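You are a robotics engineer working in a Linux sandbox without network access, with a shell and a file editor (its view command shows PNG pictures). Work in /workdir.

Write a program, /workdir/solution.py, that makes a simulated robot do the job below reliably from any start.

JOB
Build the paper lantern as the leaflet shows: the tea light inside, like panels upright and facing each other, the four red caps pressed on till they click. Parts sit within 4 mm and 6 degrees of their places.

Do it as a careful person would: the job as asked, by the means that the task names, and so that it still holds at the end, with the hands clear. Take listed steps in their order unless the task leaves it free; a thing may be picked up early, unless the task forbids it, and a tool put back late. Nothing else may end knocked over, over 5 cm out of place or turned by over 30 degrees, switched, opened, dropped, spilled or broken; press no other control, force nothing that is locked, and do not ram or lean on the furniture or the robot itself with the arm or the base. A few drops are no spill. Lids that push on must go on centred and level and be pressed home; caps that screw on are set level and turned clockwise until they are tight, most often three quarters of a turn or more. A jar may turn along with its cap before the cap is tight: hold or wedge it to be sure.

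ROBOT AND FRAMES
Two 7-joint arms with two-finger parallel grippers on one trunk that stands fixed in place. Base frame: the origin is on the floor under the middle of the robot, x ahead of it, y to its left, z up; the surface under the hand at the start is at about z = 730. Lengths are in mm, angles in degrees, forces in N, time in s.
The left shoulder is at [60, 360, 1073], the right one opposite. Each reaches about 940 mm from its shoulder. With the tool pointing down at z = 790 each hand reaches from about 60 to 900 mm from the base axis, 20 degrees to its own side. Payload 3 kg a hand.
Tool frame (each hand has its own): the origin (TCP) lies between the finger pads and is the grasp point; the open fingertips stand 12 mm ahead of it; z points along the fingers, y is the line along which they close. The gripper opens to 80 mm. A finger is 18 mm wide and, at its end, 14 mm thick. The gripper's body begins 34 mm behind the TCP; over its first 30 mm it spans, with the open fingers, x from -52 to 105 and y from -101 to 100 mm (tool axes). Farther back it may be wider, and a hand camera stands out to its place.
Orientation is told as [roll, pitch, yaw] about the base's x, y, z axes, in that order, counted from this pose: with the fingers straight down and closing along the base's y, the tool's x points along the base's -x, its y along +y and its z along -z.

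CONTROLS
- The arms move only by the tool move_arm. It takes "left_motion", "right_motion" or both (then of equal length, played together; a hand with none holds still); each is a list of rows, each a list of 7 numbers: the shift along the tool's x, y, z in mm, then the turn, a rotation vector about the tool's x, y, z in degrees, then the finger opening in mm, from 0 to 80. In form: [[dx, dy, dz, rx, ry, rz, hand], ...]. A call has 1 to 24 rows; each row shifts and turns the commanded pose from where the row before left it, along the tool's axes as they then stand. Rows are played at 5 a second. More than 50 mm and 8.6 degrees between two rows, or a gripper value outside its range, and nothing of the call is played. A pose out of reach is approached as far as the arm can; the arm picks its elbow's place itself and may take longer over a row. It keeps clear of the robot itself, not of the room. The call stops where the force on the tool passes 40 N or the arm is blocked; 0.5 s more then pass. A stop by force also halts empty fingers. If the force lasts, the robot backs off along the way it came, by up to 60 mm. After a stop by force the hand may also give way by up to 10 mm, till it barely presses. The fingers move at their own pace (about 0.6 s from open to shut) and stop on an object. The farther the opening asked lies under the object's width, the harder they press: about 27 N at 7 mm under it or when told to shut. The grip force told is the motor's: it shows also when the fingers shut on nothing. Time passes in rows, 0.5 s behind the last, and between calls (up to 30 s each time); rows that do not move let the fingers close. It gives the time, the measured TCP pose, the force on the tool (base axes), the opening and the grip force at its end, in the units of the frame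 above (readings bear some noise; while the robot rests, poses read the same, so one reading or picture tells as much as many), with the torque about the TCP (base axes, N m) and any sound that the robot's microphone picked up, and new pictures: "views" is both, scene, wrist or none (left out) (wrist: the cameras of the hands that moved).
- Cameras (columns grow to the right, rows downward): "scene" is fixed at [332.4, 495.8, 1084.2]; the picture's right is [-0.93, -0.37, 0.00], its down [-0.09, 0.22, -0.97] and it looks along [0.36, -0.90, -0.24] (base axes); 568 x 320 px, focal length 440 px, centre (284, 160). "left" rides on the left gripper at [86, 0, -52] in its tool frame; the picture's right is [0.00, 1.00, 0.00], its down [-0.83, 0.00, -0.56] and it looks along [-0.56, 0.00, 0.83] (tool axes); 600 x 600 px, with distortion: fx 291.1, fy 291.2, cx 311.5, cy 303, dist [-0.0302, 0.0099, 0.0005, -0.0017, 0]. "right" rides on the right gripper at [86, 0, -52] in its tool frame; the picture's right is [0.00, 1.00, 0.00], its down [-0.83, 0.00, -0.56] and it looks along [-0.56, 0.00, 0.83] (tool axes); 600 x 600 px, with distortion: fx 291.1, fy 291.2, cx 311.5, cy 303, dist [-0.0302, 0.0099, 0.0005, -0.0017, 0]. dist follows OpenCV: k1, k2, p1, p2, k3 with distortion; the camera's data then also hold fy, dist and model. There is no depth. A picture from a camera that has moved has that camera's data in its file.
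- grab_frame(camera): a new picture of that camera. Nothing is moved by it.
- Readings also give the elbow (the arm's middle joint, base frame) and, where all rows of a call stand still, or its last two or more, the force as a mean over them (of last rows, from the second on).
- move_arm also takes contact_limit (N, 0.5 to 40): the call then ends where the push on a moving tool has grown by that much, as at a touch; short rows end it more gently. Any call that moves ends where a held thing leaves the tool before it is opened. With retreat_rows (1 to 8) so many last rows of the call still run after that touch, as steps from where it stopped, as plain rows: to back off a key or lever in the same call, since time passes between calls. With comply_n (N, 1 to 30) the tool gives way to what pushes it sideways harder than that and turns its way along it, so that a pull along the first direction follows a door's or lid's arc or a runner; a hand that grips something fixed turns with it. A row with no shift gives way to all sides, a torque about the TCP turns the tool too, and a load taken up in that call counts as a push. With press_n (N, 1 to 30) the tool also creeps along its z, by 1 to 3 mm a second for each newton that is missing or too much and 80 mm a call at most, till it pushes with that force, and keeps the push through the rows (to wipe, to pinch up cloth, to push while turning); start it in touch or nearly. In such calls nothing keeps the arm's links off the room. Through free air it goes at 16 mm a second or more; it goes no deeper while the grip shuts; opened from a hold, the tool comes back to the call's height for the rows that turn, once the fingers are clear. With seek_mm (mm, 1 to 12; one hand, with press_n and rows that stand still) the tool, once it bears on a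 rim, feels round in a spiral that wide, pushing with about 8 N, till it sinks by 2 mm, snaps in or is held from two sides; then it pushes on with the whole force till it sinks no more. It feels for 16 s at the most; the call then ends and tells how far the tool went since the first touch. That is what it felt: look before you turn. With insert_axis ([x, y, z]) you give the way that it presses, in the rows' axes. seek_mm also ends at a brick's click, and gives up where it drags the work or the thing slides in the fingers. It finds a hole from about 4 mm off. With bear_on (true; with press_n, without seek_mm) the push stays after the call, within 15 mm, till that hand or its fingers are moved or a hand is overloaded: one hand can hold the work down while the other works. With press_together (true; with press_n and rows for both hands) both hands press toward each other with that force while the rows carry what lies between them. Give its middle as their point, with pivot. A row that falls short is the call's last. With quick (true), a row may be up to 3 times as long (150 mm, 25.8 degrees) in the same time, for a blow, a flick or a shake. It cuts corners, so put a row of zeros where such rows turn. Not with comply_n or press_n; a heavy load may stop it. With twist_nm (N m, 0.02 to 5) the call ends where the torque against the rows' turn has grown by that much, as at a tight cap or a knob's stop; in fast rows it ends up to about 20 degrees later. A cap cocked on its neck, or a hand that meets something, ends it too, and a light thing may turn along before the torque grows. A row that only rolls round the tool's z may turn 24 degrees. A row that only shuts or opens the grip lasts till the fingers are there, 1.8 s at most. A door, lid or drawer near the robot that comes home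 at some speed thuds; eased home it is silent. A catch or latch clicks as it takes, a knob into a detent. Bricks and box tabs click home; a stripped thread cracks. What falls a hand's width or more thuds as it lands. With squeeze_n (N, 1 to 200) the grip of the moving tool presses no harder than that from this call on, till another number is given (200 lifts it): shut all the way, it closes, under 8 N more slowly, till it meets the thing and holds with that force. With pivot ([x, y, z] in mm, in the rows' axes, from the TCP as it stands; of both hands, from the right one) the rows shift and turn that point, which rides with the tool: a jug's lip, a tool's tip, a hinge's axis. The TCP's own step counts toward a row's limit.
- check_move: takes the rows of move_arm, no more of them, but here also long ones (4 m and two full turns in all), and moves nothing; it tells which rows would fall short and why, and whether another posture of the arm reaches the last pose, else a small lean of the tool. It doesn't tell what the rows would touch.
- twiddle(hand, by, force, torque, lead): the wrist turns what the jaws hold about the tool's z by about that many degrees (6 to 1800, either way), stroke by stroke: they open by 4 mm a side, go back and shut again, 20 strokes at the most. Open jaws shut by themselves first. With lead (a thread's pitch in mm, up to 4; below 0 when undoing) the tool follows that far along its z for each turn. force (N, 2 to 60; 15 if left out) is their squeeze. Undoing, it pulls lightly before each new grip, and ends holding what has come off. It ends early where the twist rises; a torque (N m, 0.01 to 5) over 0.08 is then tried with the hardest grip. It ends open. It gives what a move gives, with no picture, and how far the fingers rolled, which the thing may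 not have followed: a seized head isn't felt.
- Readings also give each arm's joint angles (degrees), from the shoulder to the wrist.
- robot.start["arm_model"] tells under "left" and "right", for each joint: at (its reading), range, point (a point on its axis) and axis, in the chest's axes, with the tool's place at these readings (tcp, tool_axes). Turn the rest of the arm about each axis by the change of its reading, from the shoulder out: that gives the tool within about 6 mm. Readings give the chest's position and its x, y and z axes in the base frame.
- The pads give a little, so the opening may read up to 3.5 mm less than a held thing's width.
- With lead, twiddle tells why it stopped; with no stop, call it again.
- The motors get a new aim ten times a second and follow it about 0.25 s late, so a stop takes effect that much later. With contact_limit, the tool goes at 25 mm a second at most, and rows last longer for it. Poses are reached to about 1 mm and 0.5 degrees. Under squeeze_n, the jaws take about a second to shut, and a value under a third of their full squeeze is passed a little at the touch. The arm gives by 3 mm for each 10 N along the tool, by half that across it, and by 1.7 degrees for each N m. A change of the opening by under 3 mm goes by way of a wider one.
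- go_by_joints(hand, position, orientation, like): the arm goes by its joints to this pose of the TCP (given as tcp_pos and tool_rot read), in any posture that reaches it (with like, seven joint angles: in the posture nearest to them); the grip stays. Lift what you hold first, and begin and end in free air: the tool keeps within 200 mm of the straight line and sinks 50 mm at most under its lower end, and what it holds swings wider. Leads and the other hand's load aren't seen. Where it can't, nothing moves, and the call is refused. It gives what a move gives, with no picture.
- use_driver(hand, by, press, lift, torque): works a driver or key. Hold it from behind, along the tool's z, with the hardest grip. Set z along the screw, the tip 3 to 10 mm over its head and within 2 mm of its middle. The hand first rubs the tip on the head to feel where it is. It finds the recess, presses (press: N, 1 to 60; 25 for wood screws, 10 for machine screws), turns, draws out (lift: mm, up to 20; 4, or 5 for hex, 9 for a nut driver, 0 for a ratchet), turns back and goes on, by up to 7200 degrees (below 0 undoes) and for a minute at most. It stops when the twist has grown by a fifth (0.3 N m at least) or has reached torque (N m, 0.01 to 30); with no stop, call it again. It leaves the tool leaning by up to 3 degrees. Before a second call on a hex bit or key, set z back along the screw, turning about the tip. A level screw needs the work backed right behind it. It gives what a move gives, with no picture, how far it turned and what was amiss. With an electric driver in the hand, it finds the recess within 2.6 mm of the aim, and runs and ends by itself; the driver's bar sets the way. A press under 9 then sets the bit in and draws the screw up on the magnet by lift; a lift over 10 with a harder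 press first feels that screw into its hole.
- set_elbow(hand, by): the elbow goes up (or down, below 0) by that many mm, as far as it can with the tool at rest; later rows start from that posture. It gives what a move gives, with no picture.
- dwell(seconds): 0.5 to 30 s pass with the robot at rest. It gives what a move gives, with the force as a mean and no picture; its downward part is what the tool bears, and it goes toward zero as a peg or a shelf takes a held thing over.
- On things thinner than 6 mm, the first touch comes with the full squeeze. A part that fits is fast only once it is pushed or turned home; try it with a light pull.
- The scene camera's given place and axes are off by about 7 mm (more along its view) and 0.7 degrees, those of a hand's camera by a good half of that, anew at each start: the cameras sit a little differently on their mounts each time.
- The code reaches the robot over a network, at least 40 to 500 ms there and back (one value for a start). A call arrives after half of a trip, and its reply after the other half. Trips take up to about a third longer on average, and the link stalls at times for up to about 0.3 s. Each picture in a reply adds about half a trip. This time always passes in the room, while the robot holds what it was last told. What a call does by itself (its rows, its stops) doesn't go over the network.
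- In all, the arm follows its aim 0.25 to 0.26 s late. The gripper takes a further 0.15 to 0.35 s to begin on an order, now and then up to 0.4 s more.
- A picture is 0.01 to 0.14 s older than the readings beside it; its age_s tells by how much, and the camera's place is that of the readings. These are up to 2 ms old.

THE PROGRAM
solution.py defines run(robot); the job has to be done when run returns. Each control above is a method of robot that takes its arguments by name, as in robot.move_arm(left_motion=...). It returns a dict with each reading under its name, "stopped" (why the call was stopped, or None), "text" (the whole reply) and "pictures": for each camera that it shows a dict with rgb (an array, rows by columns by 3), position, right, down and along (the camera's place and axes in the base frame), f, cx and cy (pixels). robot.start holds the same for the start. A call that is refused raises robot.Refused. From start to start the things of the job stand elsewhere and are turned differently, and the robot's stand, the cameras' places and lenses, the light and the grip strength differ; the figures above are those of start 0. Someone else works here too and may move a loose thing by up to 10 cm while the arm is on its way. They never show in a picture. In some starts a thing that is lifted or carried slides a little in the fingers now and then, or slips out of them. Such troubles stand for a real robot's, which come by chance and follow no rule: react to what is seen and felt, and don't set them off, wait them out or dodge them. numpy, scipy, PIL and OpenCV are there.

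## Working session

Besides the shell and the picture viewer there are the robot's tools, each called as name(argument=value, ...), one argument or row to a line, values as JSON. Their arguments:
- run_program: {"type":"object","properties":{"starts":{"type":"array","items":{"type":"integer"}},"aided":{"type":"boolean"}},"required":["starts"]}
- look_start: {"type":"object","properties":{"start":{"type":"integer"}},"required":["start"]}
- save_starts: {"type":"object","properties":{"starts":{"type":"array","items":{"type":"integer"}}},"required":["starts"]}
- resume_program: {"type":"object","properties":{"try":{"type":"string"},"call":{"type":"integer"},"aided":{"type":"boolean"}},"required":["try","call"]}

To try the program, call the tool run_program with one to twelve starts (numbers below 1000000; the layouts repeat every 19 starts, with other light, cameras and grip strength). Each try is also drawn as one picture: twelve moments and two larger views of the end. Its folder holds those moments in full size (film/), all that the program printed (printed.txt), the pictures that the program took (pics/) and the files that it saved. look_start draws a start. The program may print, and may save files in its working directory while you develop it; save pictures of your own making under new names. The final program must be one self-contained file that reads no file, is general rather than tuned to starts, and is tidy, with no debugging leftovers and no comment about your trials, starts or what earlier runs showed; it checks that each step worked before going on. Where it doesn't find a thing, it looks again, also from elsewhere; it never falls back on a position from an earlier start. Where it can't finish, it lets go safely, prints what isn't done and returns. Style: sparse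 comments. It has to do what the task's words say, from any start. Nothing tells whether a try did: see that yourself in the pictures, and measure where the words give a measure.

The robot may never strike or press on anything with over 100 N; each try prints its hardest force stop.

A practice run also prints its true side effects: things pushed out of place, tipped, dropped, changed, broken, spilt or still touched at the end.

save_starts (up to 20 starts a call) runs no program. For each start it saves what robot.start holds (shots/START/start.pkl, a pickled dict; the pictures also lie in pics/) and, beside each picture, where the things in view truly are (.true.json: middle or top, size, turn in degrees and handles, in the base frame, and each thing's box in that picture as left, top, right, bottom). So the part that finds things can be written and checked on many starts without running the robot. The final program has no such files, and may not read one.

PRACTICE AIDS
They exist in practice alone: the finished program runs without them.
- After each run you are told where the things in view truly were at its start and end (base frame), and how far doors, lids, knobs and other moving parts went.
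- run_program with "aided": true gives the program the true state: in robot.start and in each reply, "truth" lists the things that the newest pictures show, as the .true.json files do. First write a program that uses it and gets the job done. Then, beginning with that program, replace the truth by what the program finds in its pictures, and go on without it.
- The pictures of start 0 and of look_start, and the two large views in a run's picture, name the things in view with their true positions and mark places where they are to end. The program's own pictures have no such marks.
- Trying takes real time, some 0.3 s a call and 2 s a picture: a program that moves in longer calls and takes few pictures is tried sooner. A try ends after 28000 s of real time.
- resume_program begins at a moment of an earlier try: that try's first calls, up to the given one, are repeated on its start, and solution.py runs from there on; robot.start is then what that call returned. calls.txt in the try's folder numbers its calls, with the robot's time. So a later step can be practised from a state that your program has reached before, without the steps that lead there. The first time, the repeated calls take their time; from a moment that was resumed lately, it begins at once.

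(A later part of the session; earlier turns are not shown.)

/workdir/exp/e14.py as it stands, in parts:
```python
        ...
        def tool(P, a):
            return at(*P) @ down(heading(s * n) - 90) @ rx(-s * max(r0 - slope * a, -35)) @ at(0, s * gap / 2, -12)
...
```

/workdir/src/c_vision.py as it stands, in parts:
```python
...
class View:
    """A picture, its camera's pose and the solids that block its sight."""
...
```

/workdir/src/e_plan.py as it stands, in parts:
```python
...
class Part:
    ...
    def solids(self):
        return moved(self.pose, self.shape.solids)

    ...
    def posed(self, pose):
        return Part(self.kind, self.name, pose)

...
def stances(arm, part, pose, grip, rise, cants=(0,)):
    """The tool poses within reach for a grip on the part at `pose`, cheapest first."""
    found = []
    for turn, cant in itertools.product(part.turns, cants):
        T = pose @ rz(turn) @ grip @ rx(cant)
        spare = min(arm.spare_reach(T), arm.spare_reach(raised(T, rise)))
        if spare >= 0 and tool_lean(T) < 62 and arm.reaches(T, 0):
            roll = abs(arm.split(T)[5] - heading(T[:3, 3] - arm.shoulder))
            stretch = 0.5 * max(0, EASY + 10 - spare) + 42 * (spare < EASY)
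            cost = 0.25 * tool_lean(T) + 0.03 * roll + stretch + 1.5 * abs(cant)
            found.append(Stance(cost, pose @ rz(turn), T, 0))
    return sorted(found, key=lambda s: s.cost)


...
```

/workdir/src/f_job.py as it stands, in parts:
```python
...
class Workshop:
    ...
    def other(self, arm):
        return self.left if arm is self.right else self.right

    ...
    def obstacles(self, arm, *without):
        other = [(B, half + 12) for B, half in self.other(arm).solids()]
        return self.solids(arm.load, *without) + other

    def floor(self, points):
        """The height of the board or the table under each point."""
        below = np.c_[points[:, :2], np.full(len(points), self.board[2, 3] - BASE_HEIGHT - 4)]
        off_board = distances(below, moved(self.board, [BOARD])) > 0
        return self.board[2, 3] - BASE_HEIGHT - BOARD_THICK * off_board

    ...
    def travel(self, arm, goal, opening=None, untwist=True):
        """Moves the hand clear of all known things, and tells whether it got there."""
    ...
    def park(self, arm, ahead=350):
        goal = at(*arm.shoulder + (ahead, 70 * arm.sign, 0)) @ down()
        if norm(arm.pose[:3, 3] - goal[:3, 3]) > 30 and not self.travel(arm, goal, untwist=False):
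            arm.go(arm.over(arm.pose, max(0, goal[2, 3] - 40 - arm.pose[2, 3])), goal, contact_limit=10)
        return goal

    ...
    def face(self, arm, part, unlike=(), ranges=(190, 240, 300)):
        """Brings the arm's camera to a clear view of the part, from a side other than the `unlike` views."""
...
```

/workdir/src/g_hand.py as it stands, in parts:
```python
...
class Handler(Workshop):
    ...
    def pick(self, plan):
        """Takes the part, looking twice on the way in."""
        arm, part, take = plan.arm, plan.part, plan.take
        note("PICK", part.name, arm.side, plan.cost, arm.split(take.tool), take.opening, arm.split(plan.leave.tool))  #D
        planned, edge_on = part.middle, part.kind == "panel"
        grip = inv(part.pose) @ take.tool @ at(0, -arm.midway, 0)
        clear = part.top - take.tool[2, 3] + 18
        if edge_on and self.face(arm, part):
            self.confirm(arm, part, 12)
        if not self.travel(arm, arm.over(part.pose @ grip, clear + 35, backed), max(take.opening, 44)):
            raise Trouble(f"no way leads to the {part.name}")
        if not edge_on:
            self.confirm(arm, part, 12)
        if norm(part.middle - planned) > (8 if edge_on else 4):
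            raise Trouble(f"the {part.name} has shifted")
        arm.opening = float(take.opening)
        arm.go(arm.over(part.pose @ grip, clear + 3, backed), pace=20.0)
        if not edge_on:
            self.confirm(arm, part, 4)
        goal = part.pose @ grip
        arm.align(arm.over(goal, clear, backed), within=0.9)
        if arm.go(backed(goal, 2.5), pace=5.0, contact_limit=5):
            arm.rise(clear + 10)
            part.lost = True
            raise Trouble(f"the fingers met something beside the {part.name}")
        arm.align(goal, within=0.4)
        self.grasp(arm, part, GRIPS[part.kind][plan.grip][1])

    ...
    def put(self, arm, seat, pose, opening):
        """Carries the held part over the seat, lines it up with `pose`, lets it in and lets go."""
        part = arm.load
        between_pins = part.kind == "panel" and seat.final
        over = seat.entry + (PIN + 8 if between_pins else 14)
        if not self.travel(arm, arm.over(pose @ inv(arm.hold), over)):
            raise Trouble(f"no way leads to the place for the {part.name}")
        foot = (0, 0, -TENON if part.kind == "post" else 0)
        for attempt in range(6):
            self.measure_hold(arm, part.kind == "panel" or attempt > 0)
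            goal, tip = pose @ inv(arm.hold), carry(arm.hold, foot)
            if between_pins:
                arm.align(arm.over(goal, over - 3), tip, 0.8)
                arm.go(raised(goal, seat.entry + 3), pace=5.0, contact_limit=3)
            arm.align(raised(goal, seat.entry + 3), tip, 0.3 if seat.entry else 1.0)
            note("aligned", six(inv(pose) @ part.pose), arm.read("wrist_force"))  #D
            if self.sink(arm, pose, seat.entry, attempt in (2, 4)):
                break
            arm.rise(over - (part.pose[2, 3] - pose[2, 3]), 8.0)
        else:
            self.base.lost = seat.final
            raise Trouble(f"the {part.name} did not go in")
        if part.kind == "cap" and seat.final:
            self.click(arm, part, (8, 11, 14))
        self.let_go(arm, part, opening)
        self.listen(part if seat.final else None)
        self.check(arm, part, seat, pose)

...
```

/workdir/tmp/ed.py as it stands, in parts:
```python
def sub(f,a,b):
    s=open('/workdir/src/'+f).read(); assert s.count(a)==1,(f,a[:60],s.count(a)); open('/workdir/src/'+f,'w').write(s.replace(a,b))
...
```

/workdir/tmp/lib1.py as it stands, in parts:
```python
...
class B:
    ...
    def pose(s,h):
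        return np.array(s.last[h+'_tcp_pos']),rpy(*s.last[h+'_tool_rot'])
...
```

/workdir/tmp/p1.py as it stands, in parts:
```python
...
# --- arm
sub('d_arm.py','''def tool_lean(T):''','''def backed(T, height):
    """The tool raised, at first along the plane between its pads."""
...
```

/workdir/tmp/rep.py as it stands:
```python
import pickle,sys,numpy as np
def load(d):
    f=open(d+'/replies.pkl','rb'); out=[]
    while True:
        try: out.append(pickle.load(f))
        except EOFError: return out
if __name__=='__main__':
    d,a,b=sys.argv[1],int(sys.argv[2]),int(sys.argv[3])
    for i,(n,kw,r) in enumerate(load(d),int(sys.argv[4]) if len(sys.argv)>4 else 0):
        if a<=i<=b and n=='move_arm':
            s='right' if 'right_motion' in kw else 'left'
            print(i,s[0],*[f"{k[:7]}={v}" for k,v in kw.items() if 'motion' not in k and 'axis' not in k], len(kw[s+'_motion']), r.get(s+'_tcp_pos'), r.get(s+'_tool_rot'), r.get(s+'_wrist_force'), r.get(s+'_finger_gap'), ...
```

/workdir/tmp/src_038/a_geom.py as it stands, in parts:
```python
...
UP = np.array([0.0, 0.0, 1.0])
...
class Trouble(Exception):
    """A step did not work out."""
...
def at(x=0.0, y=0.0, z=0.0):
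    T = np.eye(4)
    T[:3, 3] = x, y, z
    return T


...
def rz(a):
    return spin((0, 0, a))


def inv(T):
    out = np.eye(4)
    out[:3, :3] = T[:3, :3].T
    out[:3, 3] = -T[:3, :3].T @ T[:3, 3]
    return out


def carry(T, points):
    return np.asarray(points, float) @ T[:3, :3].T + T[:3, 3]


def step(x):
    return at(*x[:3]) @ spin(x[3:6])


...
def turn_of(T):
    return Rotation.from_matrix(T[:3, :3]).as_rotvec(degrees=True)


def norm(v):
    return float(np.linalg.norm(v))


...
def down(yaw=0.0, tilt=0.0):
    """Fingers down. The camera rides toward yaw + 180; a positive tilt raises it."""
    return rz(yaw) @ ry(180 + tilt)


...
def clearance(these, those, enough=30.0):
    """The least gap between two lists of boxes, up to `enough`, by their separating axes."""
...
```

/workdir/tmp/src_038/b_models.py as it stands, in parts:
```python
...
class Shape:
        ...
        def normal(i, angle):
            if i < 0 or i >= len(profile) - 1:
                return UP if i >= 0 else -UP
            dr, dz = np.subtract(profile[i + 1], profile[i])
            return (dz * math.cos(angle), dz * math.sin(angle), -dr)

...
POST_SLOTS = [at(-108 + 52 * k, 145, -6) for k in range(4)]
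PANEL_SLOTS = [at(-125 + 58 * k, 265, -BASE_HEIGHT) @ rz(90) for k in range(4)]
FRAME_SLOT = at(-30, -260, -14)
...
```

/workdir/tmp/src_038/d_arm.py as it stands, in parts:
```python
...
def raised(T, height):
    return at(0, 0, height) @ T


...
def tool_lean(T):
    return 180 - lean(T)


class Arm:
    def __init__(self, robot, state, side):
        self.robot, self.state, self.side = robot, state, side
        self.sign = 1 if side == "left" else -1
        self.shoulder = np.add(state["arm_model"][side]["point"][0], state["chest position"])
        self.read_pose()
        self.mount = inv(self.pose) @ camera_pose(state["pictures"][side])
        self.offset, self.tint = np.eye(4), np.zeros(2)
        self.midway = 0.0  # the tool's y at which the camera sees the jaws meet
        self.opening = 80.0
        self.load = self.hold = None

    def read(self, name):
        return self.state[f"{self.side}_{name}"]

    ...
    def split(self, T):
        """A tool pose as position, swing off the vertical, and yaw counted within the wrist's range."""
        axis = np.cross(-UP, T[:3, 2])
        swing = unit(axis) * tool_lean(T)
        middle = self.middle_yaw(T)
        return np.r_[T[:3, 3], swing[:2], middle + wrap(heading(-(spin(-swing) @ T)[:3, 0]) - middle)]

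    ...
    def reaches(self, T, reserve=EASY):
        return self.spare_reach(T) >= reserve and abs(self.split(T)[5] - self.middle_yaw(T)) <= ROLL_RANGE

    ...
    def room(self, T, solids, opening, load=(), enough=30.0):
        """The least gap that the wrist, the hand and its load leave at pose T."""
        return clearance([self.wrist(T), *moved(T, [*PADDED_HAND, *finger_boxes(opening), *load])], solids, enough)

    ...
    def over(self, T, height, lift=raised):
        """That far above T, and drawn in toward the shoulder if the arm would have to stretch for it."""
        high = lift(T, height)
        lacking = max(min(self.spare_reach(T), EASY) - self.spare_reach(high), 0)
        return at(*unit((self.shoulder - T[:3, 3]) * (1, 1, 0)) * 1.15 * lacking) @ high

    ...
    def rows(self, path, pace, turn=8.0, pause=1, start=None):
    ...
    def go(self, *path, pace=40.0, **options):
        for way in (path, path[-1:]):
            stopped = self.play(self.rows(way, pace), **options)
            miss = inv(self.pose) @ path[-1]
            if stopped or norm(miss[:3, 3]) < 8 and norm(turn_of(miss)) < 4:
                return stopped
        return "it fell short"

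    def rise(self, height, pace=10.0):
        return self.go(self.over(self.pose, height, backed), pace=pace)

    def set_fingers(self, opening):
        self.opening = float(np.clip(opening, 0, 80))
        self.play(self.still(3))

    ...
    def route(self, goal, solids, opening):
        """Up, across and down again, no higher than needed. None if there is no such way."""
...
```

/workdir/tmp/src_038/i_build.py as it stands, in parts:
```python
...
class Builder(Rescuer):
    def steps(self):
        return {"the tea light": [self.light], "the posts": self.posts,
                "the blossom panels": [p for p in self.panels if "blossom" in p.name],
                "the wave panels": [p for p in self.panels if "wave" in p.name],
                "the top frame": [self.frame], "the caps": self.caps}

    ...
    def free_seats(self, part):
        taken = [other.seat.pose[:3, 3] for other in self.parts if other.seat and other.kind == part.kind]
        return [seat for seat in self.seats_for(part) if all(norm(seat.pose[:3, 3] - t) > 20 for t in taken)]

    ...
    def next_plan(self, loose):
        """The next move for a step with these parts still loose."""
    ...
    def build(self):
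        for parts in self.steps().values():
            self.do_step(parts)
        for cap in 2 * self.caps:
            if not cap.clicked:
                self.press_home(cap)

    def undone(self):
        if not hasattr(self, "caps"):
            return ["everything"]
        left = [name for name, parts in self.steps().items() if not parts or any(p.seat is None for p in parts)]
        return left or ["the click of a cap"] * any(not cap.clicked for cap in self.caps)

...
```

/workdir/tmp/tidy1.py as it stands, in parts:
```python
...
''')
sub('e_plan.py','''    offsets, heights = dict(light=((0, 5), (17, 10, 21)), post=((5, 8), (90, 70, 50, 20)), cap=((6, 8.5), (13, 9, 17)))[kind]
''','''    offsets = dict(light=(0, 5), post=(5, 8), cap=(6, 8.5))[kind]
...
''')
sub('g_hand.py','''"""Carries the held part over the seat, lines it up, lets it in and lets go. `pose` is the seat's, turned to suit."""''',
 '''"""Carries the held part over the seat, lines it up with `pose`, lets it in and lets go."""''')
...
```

```bash
cd /workdir && cp solution.py tmp/final_039.py && rm -rf tmp/src_039 && cp -r src tmp/src_039 && ls runs/039_start56 && tail -42 runs/039_start56/calls.txt | cut -c1-200; cat src/z_dev.py | head -160
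```

```text
calls.txt
film
film.png
pics
printed.txt
solution.py
456 825.9 s move_arm
457 828.8 s move_arm
458 831.1 s move_arm
459 833.2 s move_arm
460 833.8 s check_move
461 838.5 s move_arm
462 838.9 s grab_frame
463 839.4 s check_move
464 839.8 s check_move
465 845.5 s move_arm
466 848.2 s move_arm
467 848.6 s grab_frame
468 850.2 s move_arm
469 850.6 s grab_frame
470 852.1 s move_arm
471 853.1 s move_arm
472 855.0 s move_arm
473 856.1 s move_arm
474 857.2 s move_arm
475 859.3 s move_arm
476 861.2 s move_arm
477 861.7 s check_move
478 866.6 s move_arm
479 866.9 s grab_frame
480 869.2 s move_arm
481 870.4 s move_arm
482 871.4 s move_arm
483 872.6 s move_arm
484 873.7 s move_arm
485 876.6 s move_arm
486 879.5 s move_arm
487 881.4 s move_arm
488 883.4 s move_arm
489 883.8 s grab_frame
490 887.2 s check_move
491 890.6 s check_move
492 893.9 s check_move
493 897.2 s check_move
494 900.6 s check_move
495 904.0 s check_move
496 904.4 s check_move
497 908.5 s move_arm


# ---- practice hooks
import pickle as _pickle, traceback as _tb, time as _time, base64 as _b64, zlib as _zlib
np.set_printoptions(precision=2, suppress=True, linewidth=220)
_D = dict(n=0, t=0, shows=[], log=None, replies=[], resume=None)


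def six(T):
    return np.r_[T[:3, 3], turn_of(T)]


def _fmt(a):
    if isinstance(a, (float, np.floating)):
        return f"{a:.2f}"
    if isinstance(a, (list, tuple)):
        return "[" + " ".join(map(_fmt, a)) + "]"
    if isinstance(a, dict):
        return "{" + " ".join(f"{k}:{_fmt(v)}" for k, v in a.items()) + "}"
    if isinstance(a, np.ndarray) and a.ndim == 1:
        return "(" + " ".join(f"{v:.1f}" for v in a) + ")"
    return str(a)


def note(*a):
    if _D["log"] is None:
        _D["log"] = open("log.txt", "w")
    print(_D["n"], f"{_D['t']:.0f}s", *map(_fmt, a), file=_D["log"], flush=True)


def show(part, T, views):
    for view in views[-2:]:
        sh = part.shape
        uv = view.project(carry(T, sh.points[outline(sh, T, view)]))
        A = uv if len(uv) else np.array([[0, 0], [599, 599]])
        c, half, n = (A.min(0) + A.max(0)) / 2, (A.max(0) - A.min(0)).max() / 2 + 25, 400
        sc = n / (2 * half)
        M = np.array([[-sc, 0, n / 2 + sc * c[0]], [0, -sc, n / 2 + sc * c[1]]])
        im = cv2.warpAffine(view.rgb[:, :, ::-1].astype(np.uint8), M, (n, n), flags=cv2.INTER_CUBIC)
        im = (255 * (im / 255.) ** .8).astype(np.uint8)
        for q in uv @ M[:, :2].T + M[:, 2]:
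            cv2.circle(im, (int(q[0] * 16), int(q[1] * 16)), 12, (0, 255, 0), -1, cv2.LINE_AA, 4)
        _D["shows"].append(1)
        cv2.imwrite(f"fit_{_D['n']:04d}_{len(_D['shows']):03d}.jpg", im)


def checkpoint(job, name):
    def plain(o):
        d = {k: v for k, v in vars(o).items() if k not in ("robot", "state", "shape", "load")}
        if d.get("seat"):
            d["seat"] = vars(d["seat"])
        return d
    index = {id(p): i for i, p in enumerate(job.parts)}
    def ref(v):
        if isinstance(v, Part):
            return ("part", index[id(v)])
        if isinstance(v, list):
            return [ref(x) for x in v]
        return v
    data = dict(parts=[plain(p) for p in job.parts], right=plain(job.right), left=plain(job.left), n=_D["n"],
                state={k: v for k, v in job.state.items() if k != "pictures"},
                job={k: ref(v) for k, v in vars(job).items() if k not in ("state", "right", "left", "parts")})
    _pickle.dump(data, open(f"check_{_D['n']:04d}.pkl", "wb"))


def restore(data, robot):
    job = Builder.__new__(Builder)
    job.state = dict(data["state"])
    job.parts = []
    for d in data["parts"]:
        p = Part(d["kind"], d["name"])
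        vars(p).update(d)
        if d.get("seat"):
            p.seat = Seat.__new__(Seat)
            vars(p.seat).update(d["seat"])
        job.parts.append(p)
    def deref(v):
        if isinstance(v, tuple) and v and isinstance(v[0], str) and v[0] == "part":
            return job.parts[v[1]]
        return [deref(x) for x in v] if isinstance(v, list) else v
    vars(job).update({k: deref(v) for k, v in data["job"].items()})
    vars(job).setdefault("shoved", []); vars(job).setdefault("built_on", job.base.pose)
    for side in ("right", "left"):
        arm = Arm.__new__(Arm)
        vars(arm).update(data[side], robot=robot, state=job.state, load=None)
        setattr(job, side, arm)
    return job


class _Tap:
    def __init__(self, robot):
        self.r, self.start, self.Refused = robot, robot.start, robot.Refused
        self.f = open("replies.pkl", "wb")
        self.save("start", {}, robot.start)

    def save(self, name, kw, reply):
        slim = {k: v for k, v in reply.items() if k != "pictures"}
        slim["pictures"] = {c: {k: v for k, v in p.items() if k != "rgb"} for c, p in (reply.get("pictures") or {}).items()}
        _pickle.dump((name, kw, slim), self.f)
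        self.f.flush()

    def __getattr__(self, name):
        def call(**kw):
            _D["n"] += 1
            try:
                reply = getattr(self.r, name)(**kw)
            except self.Refused as e:
                note("  refused", name, e)
                self.save(name, kw, dict(refused=str(e)))
                raise
            self.save(name, kw, reply)
            _D["t"] = reply.get("t", _D["t"])
            text = reply.get("text", "")
            if name == "check_move":
                if "fall short:" in text:
                    note("  check:", text[:200])
            elif name != "grab_frame":
                extra = [l for l in text.split("\n") if not l.startswith(("t:", "left_", "right_", "chest", "stops so far", "left joints allow", "right joints allow"))]
                if extra:
                    note("  reply:", " | ".join(extra)[:260])
            return reply
        return call


_run = run


def run(robot):
    t0 = _time.process_time()
    try:
        if _D["resume"]:
            def key(d, s=robot.start):
                if "right_tcp_pos" in s:
                    return sum(norm(d[a]["pose"][:3, 3] - s[a + "_tcp_pos"]) for a in ("left", "right"))
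                return sum(norm((d[a]["pose"] @ d[a]["mount"])[:3, 3] - p["position"]) for a, p in s["pictures"].items() if a != "scene")
            data = min((_pickle.loads(_zlib.decompress(_b64.b64decode(r))) for r in _D["resume"]), key=key)
            note("resume", data["n"], key(data))
            _D["n"] = data["n"]
            job = restore(data, _Tap(robot))
            try:
                globals().get("experiment", Builder.build)(job)
            except Trouble as trouble:
                print("Not finished:", trouble)
            job.stand_down()
            print("undone", job.undone())
        else:
            _run(_Tap(robot))
    except Exception:
        note(_tb.format_exc())
        print(_tb.format_exc()[-600:])
    note("end; cpu", _time.process_time() - t0)
```

View /workdir/runs/039_start56/film.png

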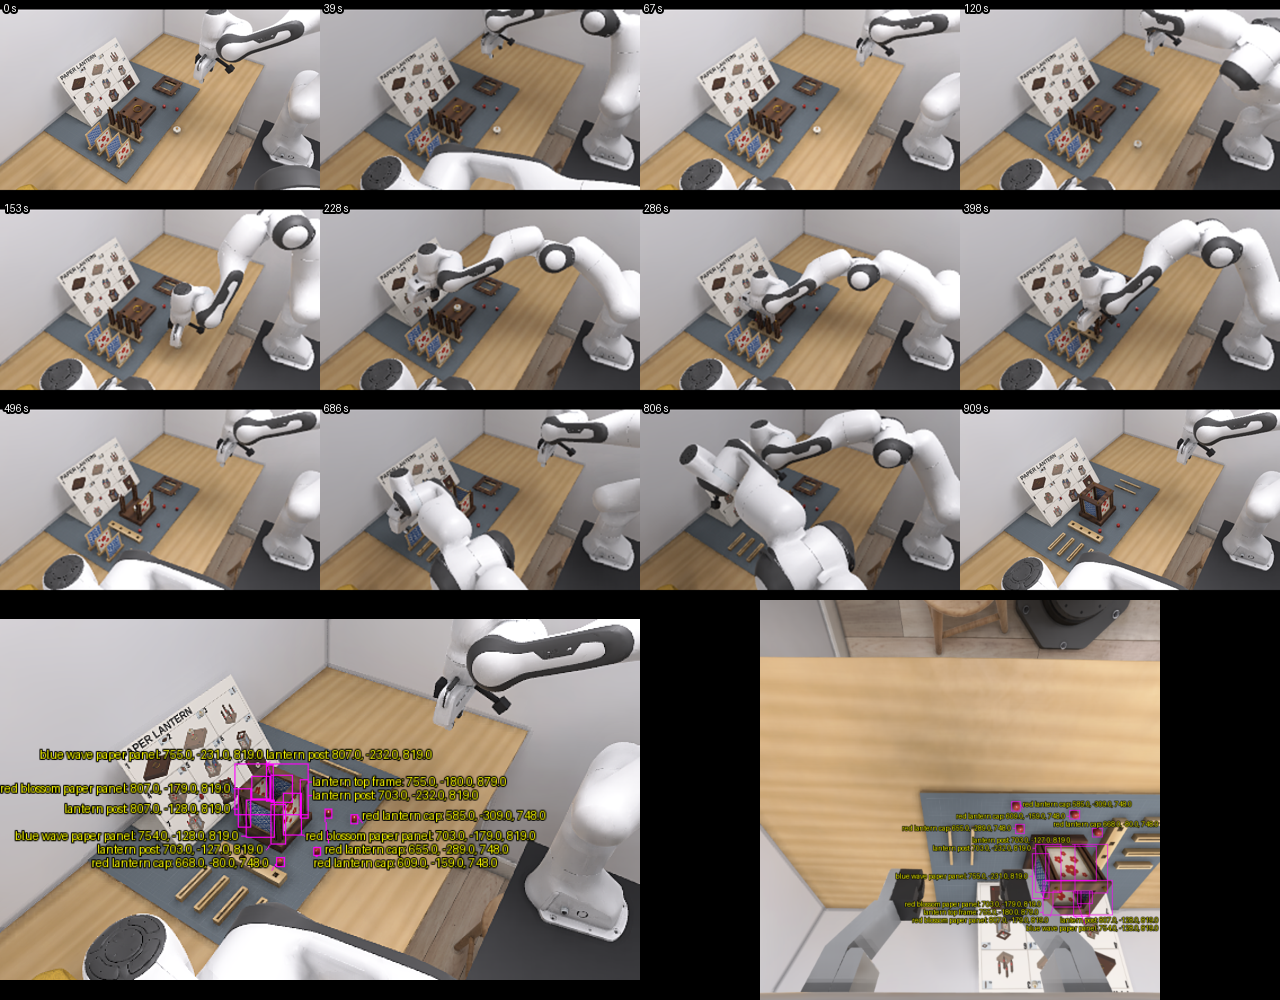

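```bash
cd /workdir && ls runs/039_start56/pics | tail -4; cat runs/039_start56/pics/$(ls runs/039_start56/pics | grep json | tail -1); echo; cat tmp/dev.py; ls tmp/*.py exp; ls shots | tr '\n' ' '; ls runs/036_start54 | grep -v fit_ | tr '\n' ' '
```

```text
529_right.json
529_right.png
539_right.json
539_right.png
{"position": [669.2, -231.6, 975.7], "right": [0.0004, 1.0, -0.0079], "down": [0.8282, 0.0041, 0.5604], "along": [0.5604, -0.0068, -0.8282], "f": 291.1, "cx": 311.5, "cy": 303.0, "fy": 291.2, "dist": [-0.0302, 0.0099, 0.0005, -0.0017, 0], "model": "radial", "age_s": 0.039}
import sys,glob,pickle,json,time
src=''.join(open(f).read() for f in sorted(glob.glob('/workdir/src/[a-y]_*.py')))
exec(compile(src,'sol','exec'),globals())
np.set_printoptions(precision=2,suppress=True,linewidth=160)
MOUNT={}
def toolpose(st,h):
    T=at(*st[h+'_tcp_pos']); T[:3,:3]=Rotation.from_euler('xyz',st[h+'_tool_rot'],degrees=True).as_matrix()@np.diag([-1.,1,-1]); return T
def oldview(f,off=np.eye(4),blocks=()):
    d=pickle.load(open(f,'rb')); h,p=list(d['pictures'].items())[0]
    if 'state' in d:
        tool=toolpose(d['state'],h); gap=d['state'][h+'_finger_gap']
    else:
        tool=camera_pose(p)@inv(at(86.9,0,-52.1)@ry(-34.2)@rz(90)); gap=80
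    v=View(p,off,np.zeros(2),moved(tool,finger_boxes(gap)+PALM)+list(blocks)); v.tool=tool; v.truth=d.get('truth'); return v
def draw(view,items,half=None,sc=2,label='',size=None):
    im=view.rgb[:,:,::-1].astype(np.uint8); UV=[]
    for sh,T in items:
        UV.append(view.project(carry(T,sh.points[outline(sh,T,view)])))
    A=np.vstack(UV) if sum(map(len,UV)) else np.array([[0,0],[599,599]])
    c=(A.min(0)+A.max(0))/2
    if half is None: half=(A.max(0)-A.min(0)).max()/2+15
    if size: sc=size/(2*half)
    n=size or int(2*half*sc)
    M=np.array([[-sc,0,n/2+sc*c[0]],[0,-sc,n/2+sc*c[1]]])
    im=cv2.warpAffine(im,M,(n,n),flags=cv2.INTER_CUBIC); im=(255*(im/255.)**.75).astype(np.uint8)
    for uv in UV:
        for q in uv@M[:,:2].T+M[:,2]: cv2.circle(im,(int(q[0]*16),int(q[1]*16)),14,(0,255,0),-1,cv2.LINE_AA,4)
    cv2.putText(im,label,(3,14),0,.45,(0,255,255),1)
    return im
def sheet(ims,cols,out='/workdir/tmp/a.png'):
    H=max(i.shape[0] for i in ims);W=max(i.shape[1] for i in ims)
    ims=[np.pad(i,((0,H-i.shape[0]),(0,W-i.shape[1]),(0,0))) for i in ims]
    while len(ims)%cols: ims.append(ims[0]*0)
    cv2.imwrite(out,np.vstack([np.hstack(ims[i:i+cols]) for i in range(0,len(ims),cols)]))
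def six(T): return np.r_[T[:3,3],turn_of(T)]
sys.path.insert(0,'/workdir/tmp')
from rep import load as load_replies
import os
def note(*a): pass
def show(*a): pass
def checkpoint(*a): pass
def run_state(d,call=None):
    fs=sorted(glob.glob(d+'/check_*.pkl'))
    if call is not None: fs=[f for f in fs if int(f[-8:-4])<=call] or fs[:1]
    return pickle.load(open(fs[-1],'rb'))
_z=open('/workdir/src/z_dev.py').read()
exec(_z[_z.index('def restore'):_z.index('class _Tap')])
def run_job(d,call=None): return restore(run_state(d,call),None)
def run_view(d,call,job,R=None,off=0):
    R=R or load_replies(d); n,kw,r=R[call-off]; side=kw['camera']; p=dict(r['pictures'][side])
    fs=sorted((f for f in glob.glob(f'{d}/pics/*.png') if '/000_' not in f),key=lambda f:int(f.split('/')[-1].split('_')[0]))
    total=sum(x[0]=='grab_frame' for x in R)
    p['rgb']=cv2.imread(fs[len(fs)-total+sum(x[0]=='grab_frame' for x in R[:call-off])])[:,:,::-1]
    arm=getattr(job,side); tool=camera_pose(p)@inv(arm.mount)
    gap=next(x[2][side+'_finger_gap'] for x in R[call-off::-1] if side+'_finger_gap' in x[2])
    v=View(p,arm.offset,arm.tint,moved(tool,PALM+finger_boxes(float(np.clip(gap,0,80))))); v.tool=tool; return v
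def fk(R,side,joints):
    m=R[0][2]['arm_model'][side]; c=np.array(R[0][2]['chest position']); T=np.eye(4); P=[];A=[]
    for a0,a,p,ax in zip(m['at'],joints,m['point'],m['axis']):
        p=np.array(p)+c; P.append(carry(T,p)); A.append(T[:3,:3]@ax)
        s=1 if side=='right' else 1
        T=T@at(*p)@spin(unit(ax)*(a-a0)*s)@at(*-p)
    return np.array(P),np.array(A),carry(T,np.array(m['tcp'])+c)
tmp/cal1.py
tmp/col.py
tmp/dev.py
tmp/ed.py
tmp/final_036.py
tmp/final_039.py
tmp/g_build_old.py
tmp/geo.py
tmp/lib0.py
tmp/lib1.py
tmp/list.py
tmp/m2.py
tmp/m3.py
tmp/m4.py
tmp/mont.py
tmp/p1.py
tmp/patch.py
tmp/rep.py
tmp/story.py
tmp/sum.py
tmp/t1.py
tmp/t10.py
tmp/t11.py
tmp/t12.py
tmp/t13.py
tmp/t14.py
tmp/t15.py
tmp/t16.py
tmp/t17.py
tmp/t18.py
tmp/t19.py
tmp/t2.py
tmp/t20.py
tmp/t21.py
tmp/t22.py
tmp/t23.py
tmp/t24.py
tmp/t25.py
tmp/t26.py
tmp/t27.py
tmp/t28.py
tmp/t29.py
tmp/t3.py
tmp/t4.py
tmp/t5.py
tmp/t6.py
tmp/t7.py
tmp/t8.py
tmp/t9.py
tmp/tidy1.py

exp:
drops.py
e1.py
e10.py
e11.py
e12.py
e13.py
e14.py
e15.py
e2.py
e3.py
e4.py
e40.py
e41.py
e5.py
e6.py
e7.py
e8.py
e9.py
0 1 10 11 12 13 14 15 16 17 18 2 3 4 5 6 7 8 9 calls.txt check_0042.pkl check_0071.pkl check_0100.pkl check_0125.pkl check_0148.pkl check_0173.pkl check_0194.pkl check_0254.pkl check_0313.pkl check_0352.pkl check_0388.pkl check_0423.pkl check_0457.pkl check_0472.pkl check_0755.pkl check_0795.pkl check_0825.pkl check_0848.pkl check_0877.pkl check_0904.pkl check_0925.pkl film film.png log.txt pics printed.txt replies.pkl solution.py 
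```

```bash
cd /workdir && cat tmp/t29.py | head -60; echo ------; cat tmp/t28.py | head -50; echo -----; grep -l "class Fake\|class Sim\|def move_arm" tmp/*.py; python3 -c "
import json;d=json.load(open('shots/0/'+[f for f in __import__('os').listdir('shots/0/pics') if 'true' in f][0].join(['pics/',''])));print(str(d)[:700])"
```

```text
exec(open('/workdir/tmp/dev.py').read())
job=run_job('runs/036_start43',1515)
pts=carry(job.board, np.mgrid[-400:200:7, -520:520:7, -30:130:9].reshape(3, -1).T)
t=time.time(); d=distances(pts,job.solids()); print(time.time()-t,len(job.solids()),[(k,round(s.size),(d<0.8*s.size+8).mean().round(2)) for k,s in SHAPES.items()])
------
exec(open('/workdir/tmp/dev.py').read())
d='runs/029_start30'; R=load_replies(d); job=run_job(d,2000)
ims=[]
for target,boxes,lo in ((carry(job.board,(-30,145,-10)),STANDS[:1],200),(carry(job.board@FRAME_SLOT,(0,0,0)),STANDS[5:],380)):
  cands=[]
  for c in range(lo,len(R)):
    if R[c][0]=='grab_frame':
        p=list(R[c][2]['pictures'].values())[0]; e=np.array(p['position']); v=target-e
        cands.append((-(unit(v)@p['along'])*2+0.5*abs(unit(v)[2])+norm(v)/600,c))
  for _,c in sorted(cands)[:4:2]:
    v=run_view(d,c,job,R); im=v.rgb[:,:,::-1].astype(np.uint8)
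    UV=v.project(corners(moved(job.board,boxes))); ctr=(UV.min(0)+UV.max(0))/2; n=560; sc=n/(np.ptp(UV,axis=0).max()+40)
    M=np.array([[-sc,0,n/2+sc*ctr[0]],[0,-sc,n/2+sc*ctr[1]]]); im=cv2.warpAffine(im,M,(n,n),flags=cv2.INTER_CUBIC)
    for q in UV@M[:,:2].T+M[:,2]: cv2.circle(im,(int(q[0]),int(q[1])),2,(0,255,0),-1)
    ims.append(im)
sheet(ims,2)
-----
{'time_s': 0.0, 'things': [{'name': 'battery tea light', 'centre': [579.0, -303.0, 757.0], 'size': [38.0, 38.0, 36.0], 'yaw': 91.0, 'tilt': 0, 'foot_top_z': [739.0, 775.0], 'box': [308, 213, 327, 234]}, {'name': 'lantern post', 'centre': [646.0, -135.0, 813.0], 'size': [20.0, 20.0, 147.0], 'yaw': -90.0, 'tilt': 0, 'foot_top_z': [739.0, 886.0], 'box': [242, 178, 258, 251]}, {'name': 'lantern post', 'centre': [698.0, -135.0, 813.0], 'size': [20.0, 20.0, 147.0], 'yaw': -90.0, 'tilt': 0, 'foot_top_z': [739.0, 886.0], 'box': [215, 174, 231, 228]}, {'name': 'lantern post', 'centre': [750.0, -135.0, 813.0], 'size': [20.0, 20.0, 147.0], 'yaw': -90.0, 'tilt': 0, 'foot_top_z': [739.0, 886.0], 'box': [
```

```bash
cd /workdir && cat > tmp/sim.py <<'EOF'
# Kinematic dry run of the planner: perfect sight, perfect moves.
exec(open('/workdir/tmp/dev.py').read())
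START=pickle.load(open('/workdir/shots/0/start.pkl','rb'))
class Dry:
    class Refused(Exception): pass
    start=START
LOG=[]
def _send(self,rows,**o):
    for r in rows: self.pose=self.pose@step(np.array(r[:6]))
    w=self.load.width if self.load else getattr(self,'meets',0)
    self.state[self.side+'_finger_gap']=max(rows[-1][6],w); self.state['stopped']=None
Arm.send=_send
Arm.can=lambda self,path: all(self.reaches(T,-3) for T in path)
Arm.twisted=False
class DryJob(Builder):
    rng=np.random.default_rng(0)
    def look(self,arm): 
        v=copy.copy(V0); v.eye=arm.pose@arm.mount; return v
    def refit(self,part,*a,**k): return True
    def confirm_base(self,v): pass
    def find(self,part): part.lost=False
    def measure_hold(self,arm,watched):
        if watched:
            if not self.face(self.other(arm),arm.load,ranges=(240,300,360)): LOG.append('no watch')
        self.park(self.other(arm))
    def grasp(self,arm,part,grip):
        arm.meets=part.width; super().grasp(arm,part,grip); arm.meets=0
    def sink(self,arm,seat,entry,seek):
        arm.go(seat@inv(arm.hold)); return True
    def click(self,arm,cap,f): cap.clicked=True
    def check(self,arm,part,seat,pose):
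        super().check(arm,part,seat,pose@at(*self.rng.normal(size=2)*.3,0))
V0=View(START['pictures']['right'],np.eye(4),np.zeros(2),[])
def make(base,light,caps,seed=0):
    job=DryJob(Dry()); job.rng=np.random.default_rng(seed)
    B=job.board=job.built_on=job.base.pose=at(*base,765); job.base.lost=False
    job.posts=[Part('post','post',B@s) for s in POST_SLOTS]
    job.panels=[Part('panel',n+' panel',B@s) for s,n in zip(PANEL_SLOTS,('blossom','wave')*2)]
    job.frame=Part('frame','top frame',B@FRAME_SLOT)
    on=lambda p: at(*p,job.floor(np.array([[*p,0.]]))[0])
    job.light=Part('light','tea light',on(light)); job.caps=[Part('cap','cap',on(c)) for c in caps]
    job.parts+=[*job.posts,*job.panels,job.frame,job.light,*job.caps]
    job.park(job.left); job.park(job.right)
    return job
EOF
cat > tmp/t30.py <<'EOF'
exec(open('/workdir/tmp/sim.py').read())
job=make((755,-180),(515,-187),[(655,-289),(809,-73),(585,-309),(668,-80)])
def note(*a):
    if a[0]=='PICK': print(*a)
t=time.time()
try: job.build()
except Trouble as e: print('GAVE UP',e)
print(time.time()-t,job.undone(),LOG)
EOF
python3 tmp/t30.py; nproc
```

```text
PICK tea light right 0.18902761220147182 [ 515. -187.  751.    0.   -0.   15.] 51 [ 755. -180.  786.    0.   -0.   15.]
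PICK post right 15.972538509297923 [803. -35. 855.  -0. -10. 180.] 33 [ 703. -232.  861.    0.   10.    0.]
PICK cap right 27.992616132040368 [809.   -73.   757.5    9.97  -5.03  89.56] 30.4 [ 610.   -160.    757.5     2.59   -9.66   15.  ]
PICK post right 1.0478011248016643 [751. -35. 855.   0.  -0.   0.] 33 [ 807. -232.  861.    0.   -0.    0.]
PICK post right 1.4043932618464225 [699. -35. 855.   0.  -0.   0.] 33 [ 703. -128.  861.    0.   -0.    0.]
PICK post right 3.801434591537461 [647. -35. 855.   0.  -0.   0.] 33 [ 807. -128.  861.    0.   -0.    0.]
PICK blossom panel right 37.263416304511594 [746.  85. 840.  20.  -0.  90.] 17 [ 702.99 -180.17  866.     20.      0.08   90.22]
PICK blossom panel right 4.725594287082227 [630.  85. 840.   0.  -0.  90.] 17 [ 807.1  -179.85  866.      0.      0.     90.32]
PICK wave panel right 1.9495591339677643 [688.  85. 840.   0.  -0.  90.] 17 [ 755.29 -231.84  866.      0.     -0.      0.14]
PICK wave panel left 26.390975085745715 [804.  85. 840.  -5.   0. -90.] 17 [630.  85. 840.  -5.   0. -90.]
PICK wave panel right 2.1083991038376806 [630.31  84.88 840.     0.    -0.    90.  ] 17 [ 754.8  -128.18  866.      0.     -0.      0.22]
PICK top frame right 2.787710449203166 [ 672. -440.  755.   -0.   -0.  -90.] 39 [ 755.05 -233.01  879.     -0.     -0.      0.  ]
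PICK cap right 30.060016110443392 [668.   -80.   755.5  -24.15  -6.47 -75.  ] 30.4 [ 806.81 -127.99  899.5     6.47  -24.15   15.  ]
PICK cap right 5.357576112959113 [ 655.   -289.    754.      1.29   -4.83   15.  ] 30.4 [ 703.19 -231.97  898.      1.29   -4.83   15.  ]
PICK cap right 0.2948428756454974 [ 609.82 -159.94  754.      0.     -0.     15.  ] 30.4 [ 702.79 -128.38  898.      0.     -0.     15.  ]
PICK cap right 0.3243703004771897 [ 585. -309.  754.    0.   -0.   -0.] 30.4 [ 807.39 -231.72  898.      0.     -0.     15.  ]
36.93466377258301 [] []
2
```

```bash
cd /workdir && cat > tmp/t31.py <<'EOF'
exec(open('/workdir/tmp/sim.py').read())
def built(job):
    for name,parts in list(job.steps().items())[:-1]:
        for p in parts:
            p.seat=job.free_seats(p)[0]; p.pose=p.seat.pose
for seed in range(12):
    rng=np.random.default_rng(seed)
    job=make((755,-180),(515,-187),[(655,-289),(609,-159),(585,-309),(668,-80)]); built(job)
    for c in job.caps: c.pose=c.pose@at(*rng.normal(size=3)*.5)@rz(rng.uniform(0,90))
    arm=job.right; arm.pose=at(755,-233,923)@down(0); job.state['right_finger_gap']=39; arm.opening=39.
    plan=job.next_plan(job.caps); part,take=plan.part,plan.take
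    clear=part.top-take.tool[2,3]+18; goal=plan.arm.over(take.tool,clear+35,backed); S=job.obstacles(plan.arm)
    r=plan.arm.route(goal,S,max(take.opening,44))
    print(seed,plan.arm.side,round(plan.cost),plan.arm.split(take.tool),r is not None,np.array([plan.arm.room(raised(goal,h),S,44) for h in range(0,150,15)]))
EOF
python3 tmp/t31.py
```

```text
0 right 30 [666.84 -80.11 754.88 -24.05  -6.81 -74.19] True [ 8.76  7.88 19.8  30.   29.97 27.16 27.16 30.   30.   30.  ]
1 right 15 [667.63 -80.08 753.76  -9.97   0.73  85.81] True [ 5.88  6.98  9.35  9.35 21.9  20.37 20.37 24.72 30.   30.  ]
2 right 21 [667.84 -80.4  754.23  -9.99   0.53  86.99] True [ 4.41  5.86 11.12 11.12 22.43 20.78 20.78 25.25 30.   30.  ]
3 right 17 [667.86 -80.33 753.47  -9.98   0.69  86.06] True [ 5.39  7.13  9.54  9.54 21.82 20.27 20.27 24.42 30.   30.  ]
4 right 29 [668.16 -79.74 754.75 -24.48   5.08  78.28] True [10.7  10.59  6.16 11.65 17.99 13.99 14.3  24.99 30.   30.  ]
5 right 29 [667.52 -79.2  755.6  -24.26   6.06  75.98] False [ 7.25  7.11  2.75 10.94 17.   13.24 14.78 24.95 30.   30.  ]
6 right 16 [668.09 -80.54 753.58  -9.97   0.76  85.67] True [ 5.59  6.27  8.64  8.64 21.34 19.83 19.83 24.45 30.   30.  ]
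7 right 25 [668.05 -80.47 755.49 -19.68   3.54  79.81] True [ 7.1   8.61  4.82 10.98 18.39 14.81 14.81 25.81 30.   30.  ]
8 right 19 [668.43 -79.25 755.17 -14.89   1.81  83.07] True [ 7.63  8.46  8.49 10.45 21.38 18.7  18.7  26.51 30.   30.  ]
9 right 16 [667.98 -78.74 754.41  -9.97   0.76  85.61] True [ 5.76  7.85 10.34 10.34 23.1  21.59 21.59 25.58 30.   30.  ]
10 right 19 [667.83 -80.03 755.01 -14.92   1.57  84.01] True [ 7.28  9.33  9.37 10.52 21.27 18.48 18.48 26.29 30.   30.  ]
11 right 18 [668.34 -80.07 753.81  -9.97   0.71  85.92] True [ 5.06  6.92  9.56  9.56 21.99 20.45 20.45 24.79 30.   30.  ]
```

```bash
cd /workdir && cat > tmp/fix1.py <<'EOF'
import sys; sys.path.insert(0,'/workdir/tmp')
from ed import *
sub('d_arm.py','''        self.load = self.hold = None

''','''        self.load = self.hold = None
        self.setbacks = []  # tool poses that it failed to get to

''')
sub('e_plan.py','''            cost = 0.25 * tool_lean(T) + 0.03 * roll + stretch + 1.5 * abs(cant)
''','''            failures = sum(norm(T[:3, 3] - S[:3, 3]) < 6 and norm(turn_of(inv(S) @ T)) < 13 for S in arm.setbacks)
            cost = 0.25 * tool_lean(T) + 0.03 * roll + stretch + 1.5 * abs(cant) + 30 * failures
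''')
sub('g_hand.py','''        if not self.travel(arm, arm.over(part.pose @ grip, clear + 35, backed), max(take.opening, 44)):
            raise Trouble(f"no way leads to the {part.name}")
''','''        above = arm.over(part.pose @ grip, clear + 35, backed)
        if not self.travel(arm, above, max(take.opening, 44)):
            self.park(arm)
            arm.set_fingers(take.opening)
            if not self.travel(arm, above):
                arm.setbacks.append(take.tool)
                raise Trouble(f"no way leads to the {part.name}")
''')
sub('g_hand.py','''            arm.rise(clear + 10)
            part.lost = True
''','''            arm.rise(clear + 10)
            arm.setbacks.append(take.tool)
            part.lost = True
''')
sub('g_hand.py','''over)):
            raise Trouble(f"no way leads to the place''','''over)):
            arm.setbacks.append(pose @ inv(arm.hold))
            raise Trouble(f"no way leads to the place''')
sub('z_dev.py','''        vars(arm).update(data[side], robot=robot, state=job.state, load=None)
''','''        vars(arm).update(data[side], robot=robot, state=job.state, load=None)
        vars(arm).setdefault("setbacks", [])
''')
EOF
python3 tmp/fix1.py && cat > tmp/mc.py <<'EOF'
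exec(open('/workdir/tmp/sim.py').read())
import io,contextlib
def layout(k):
    th=json.load(open(glob.glob(f'/workdir/shots/{k}/pics/*scene*.true.json')[0]))['things']
    for f in glob.glob(f'/workdir/shots/{k}/pics/*.true.json'): th+=json.load(open(f))['things']
    g=lambda n: sorted({tuple(t['centre'][:2]) for t in th if n in t['name']})
    p=g('post')[0]; return (round((p[0]+108)/5)*5,p[1]-145),g('tea light'),g('cap')
def free(job,part,xy,margin):
    T=at(*xy,job.floor(np.array([[*xy,0.]]))[0]); q=part.posed(T); r=q.shape.size
    fl=job.floor(np.array([[xy[0]+a,xy[1]+b,0.] for a in(-r,r) for b in(-r,r)]))
    return np.ptp(fl)==0 and xy[0]>410 and carry(inv(job.board),(*xy,0))[0]<120 and clearance(q.solids(),job.solids(part)[2:])>margin, T
def scene(seed):
    rng=np.random.default_rng(seed)
    base,light,caps=layout(seed%19)
    job=make(base,(light or [(0,0)])[0],(caps+[(0,0)]*4)[:4],seed)
    loose=[job.light,*job.caps]
    for p in loose:
        if p.pose[0,3]<100 or seed%2:
            for _ in range(999):
                ok,T=free(job,p,np.add(base,(rng.uniform(-290,115),rng.uniform(-270,310))),15)
                if ok: p.pose=T; break
    p=loose[rng.integers(5) if rng.random()<.6 else 0]
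    for _ in range(99):
        ok,T=free(job,p,p.pose[:2,3]+rz(rng.uniform(0,360))[:2,0]*rng.uniform(40,100),8)
        if ok: p.pose=T; break
    for p in loose: p.pose=p.pose@at(*rng.normal(size=3)*.4)@rz(rng.uniform(0,360))
    for p in job.parts[1:10]: p.pose=p.pose@step(rng.normal(size=6)*(.3,.3,.1,.3,.3,.4))
    return job
def play(seed,verbose=False):
    global note
    job=scene(seed); out=io.StringIO(); ev=[]; LOG.clear(); t=time.time()
    def note(*a):
        if a[0]=='PICK': ev.append((a[1],round(a[3])))
        if a[0] in('SHOVE','DRAG'): LOG.append(a[0]+' '+a[1])
        if verbose: print(*a,file=sys.stderr)
    with contextlib.redirect_stdout(out):
        try: job.build()
        except Trouble as e: print('GAVE UP',e)
    print(seed,'BAD' if job.undone() else 'ok',len(ev),max(ev,key=lambda e:e[1]) if ev else '',round(time.time()-t),dict(collections.Counter(LOG+out.getvalue().splitlines())) or '',flush=True)
if __name__=='__main__' and len(sys.argv)>1:
    if len(sys.argv)==2: play(int(sys.argv[1]),True)
    else:
        for s in range(*map(int,sys.argv[1:4])):
            try: play(s)
            except Exception as e:
                import traceback; print(s,'CRASH',traceback.format_exc()[-500:],flush=True)
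EOF
export OMP_NUM_THREADS=1 OPENBLAS_NUM_THREADS=1
(timeout 3300 python3 tmp/mc.py 0 400 4 > tmp/mc_a.txt 2>&1; ) &
(timeout 3300 python3 tmp/mc.py 1 400 2 > tmp/mc_b.txt 2>&1; ) &
sleep 420; cat tmp/mc_a.txt tmp/mc_b.txt
```

```text
0 ok 15 ('wave panel', 55) 12 
4 ok 14 ('cap', 25) 8 
8 ok 17 ('wave panel', 54) 9 
12 ok 16 ('wave panel', 48) 6 
16 ok 15 ('cap', 26) 44 
20 ok 14 ('wave panel', 36) 11 
24 ok 16 ('wave panel', 49) 48 
28 ok 14 ('wave panel', 36) 4 
32 ok 14 ('wave panel', 36) 9 
36 ok 15 ('cap', 86) 13 
40 ok 15 ('wave panel', 36) 35 
44 ok 14 ('wave panel', 36) 4 
48 ok 14 ('wave panel', 36) 10 
52 ok 14 ('wave panel', 36) 8 
56 ok 16 ('blossom panel', 38) 38 
60 ok 17 ('cap', 47) 31 
64 ok 14 ('cap', 28) 11 
68 ok 14 ('wave panel', 36) 11 
72 ok 15 ('wave panel', 36) 8 
76 ok 16 ('wave panel', 52) 41 
80 ok 14 ('cap', 15) 7 
84 ok 17 ('wave panel', 54) 8 
88 ok 15 ('wave panel', 49) 5 
92 ok 15 ('cap', 36) 11 
96 ok 14 ('wave panel', 36) 11 
1 ok 14 ('wave panel', 36) 10 
3 ok 15 ('blossom panel', 39) 8 
5 ok 15 ('wave panel', 49) 8 
7 ok 14 ('blossom panel', 4) 4 
9 ok 14 ('wave panel', 36) 45 
11 ok 15 ('wave panel', 36) 8 
13 ok 15 ('wave panel', 36) 5 
15 ok 14 ('wave panel', 36) 4 
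17 ok 14 ('wave panel', 36) 8 
19 ok 15 ('wave panel', 60) 8 
21 ok 14 ('wave panel', 36) 13 
23 ok 14 ('cap', 9) 6 
25 ok 14 ('wave panel', 36) 4 
27 ok 15 ('wave panel', 55) 9 
29 ok 14 ('wave panel', 36) 6 
31 ok 15 ('wave panel', 48) 5 
33 ok 14 ('wave panel', 36) 4 
35 ok 14 ('cap', 20) 9 
37 ok 15 ('blossom panel', 38) 13 
39 ok 14 ('wave panel', 36) 10 
41 ok 15 ('blossom panel', 38) 5 
43 ok 16 ('cap', 64) 33 
45 ok 14 ('blossom panel', 4) 4 
47 ok 14 ('wave panel', 36) 49 
49 ok 14 ('wave panel', 36) 14 
51 ok 14 ('wave panel', 36) 8 
53 ok 14 ('wave panel', 36) 4 
55 ok 15 ('wave panel', 36) 9 
57 ok 16 ('cap', 65) 44 {'no way leads to the place for the cap': 1}
59 ok 14 ('wave panel', 36) 6 
```

```bash
cd /workdir && sleep 570; cat tmp/mc_a.txt tmp/mc_b.txt | wc -l; grep -h "{\|BAD\|CRASH" tmp/mc_a.txt tmp/mc_b.txt
```

```text
100
57 ok 16 ('cap', 65) 44 {'no way leads to the place for the cap': 1}
61 BAD 0  200 {'the tea light cannot be gripped where it is': 6, 'GAVE UP the tea light cannot be gripped where it is': 1}
69 BAD 14 ('wave panel', 49) 172 {'the cap cannot be gripped where it is': 6, 'GAVE UP the cap cannot be gripped where it is': 1}
```

```bash
cd /workdir && sleep 560; cat tmp/mc_a.txt tmp/mc_b.txt | wc -l; grep -h "{\|BAD\|CRASH" tmp/mc_a.txt tmp/mc_b.txt
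```

```text
175
57 ok 16 ('cap', 65) 44 {'no way leads to the place for the cap': 1}
61 BAD 0  200 {'the tea light cannot be gripped where it is': 6, 'GAVE UP the tea light cannot be gripped where it is': 1}
69 BAD 14 ('wave panel', 49) 172 {'the cap cannot be gripped where it is': 6, 'GAVE UP the cap cannot be gripped where it is': 1}
```

```bash
cd /workdir && cat > tmp/t32.py <<'EOF'
__name__='x'
exec(open('/workdir/tmp/mc.py').read())
for s in (57,61,69):
    job=scene(s); print(s,job.base.pose[:2,3],[(p.kind,carry(inv(job.board),p.middle).round().tolist()) for p in [job.light,*job.caps]])
print()
for k in range(19):
    b,l,c=layout(k); print(k,b,(np.array(l)-b).astype(int).tolist() if l else None,(np.array(c)-b).astype(int).tolist())
EOF
python3 tmp/t32.py; tail -qn2 tmp/mc_a.txt tmp/mc_b.txt
```

```text
57 [ 755. -280.] [('light', [-131.0, -179.0, -17.0]), ('cap', [-172.0, -74.0, -17.0]), ('cap', [-280.0, -13.0, -26.0]), ('cap', [94.0, 288.0, -16.0]), ('cap', [-68.0, 105.0, -17.0])]
61 [ 705. -280.] [('light', [86.0, 242.0, -16.0]), ('cap', [-258.0, 217.0, -26.0]), ('cap', [-282.0, -258.0, -26.0]), ('cap', [-226.0, 257.0, -25.0]), ('cap', [-281.0, -202.0, -25.0])]
69 [ 755. -230.] [('light', [-287.0, 124.0, -25.0]), ('cap', [100.0, 149.0, -18.0]), ('cap', [-286.0, 267.0, -25.0]), ('cap', [-282.0, 42.0, -26.0]), ('cap', [-15.0, -127.0, -17.0])]

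0 (755, -280.0) [[-176, -23]] [[-135, -264], [-38, 102], [3, -161], [62, -250]]
1 (705, -180.0) [[-187, -174]] [[-262, 24], [-128, -43], [-111, -169], [-108, 12]]
2 (705, -180.0) [[-189, -150]] [[-150, 55], [-98, 104], [-74, -139], [41, 98]]
3 (755, -180.0) [[-162, 140]] [[-185, 184], [6, -137], [72, 99], [101, -114]]
4 (705, -280.0) [[-134, -176]] [[-229, -60], [-37, -167], [66, 188], [105, 147]]
5 (755, -230.0) [[-152, 51]] [[-258, 34], [-99, -79], [-27, 96], [-10, -142]]
6 (705, -180.0) [[-188, 306]] [[-245, 18], [-168, 14], [-157, -253], [-53, -107]]
7 (705, -280.0) [[-143, -247]] [[-261, 121], [-192, 84], [-144, 96], [-104, 59]]
8 (755, -230.0) [[-9, -141]] [[-179, -84], [-150, -201], [93, -111], [112, -58]]
9 (705, -180.0) [[-188, 308]] [[-228, 75], [-198, 35], [-149, 158], [-131, -50]]
10 (705, -180.0) [[-213, 167]] [[-236, 55], [-169, 17], [-121, -177], [56, -111]]
11 (705, -180.0) [[-145, -55]] [[-167, -195], [-121, -300], [-109, 16], [63, -180]]
12 (755, -230.0) [[-218, 191]] [[-172, -162], [-136, -189], [60, -300], [95, -123]]
13 (705, -180.0) [[-192, 294]] [[-260, -17], [-191, -89], [-186, -4], [-67, -103]]
14 (705, -180.0) [[-294, 149]] [[-186, 54], [-153, 84], [-115, 62], [10, -166]]
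15 (705, -180.0) [[-18, -144]] [[-123, 71], [-109, -85], [83, -261], [110, 54]]
16 (705, -280.0) [[-185, -72]] [[-187, -157], [-128, -252], [-32, 97], [46, -169]]
17 (705, -180.0) [[85, -199]] [[-260, -42], [-214, 27], [-136, 93], [91, 112]]
18 (755, -180.0) [[-240, -7]] [[-170, -129], [-100, -109], [-87, 100], [54, 107]]
372 ok 14 ('wave panel', 36) 9 
376 ok 15 ('wave panel', 36) 8 
199 ok 14 ('wave panel', 36) 40 
201 ok 14 ('wave panel', 36) 6 
```

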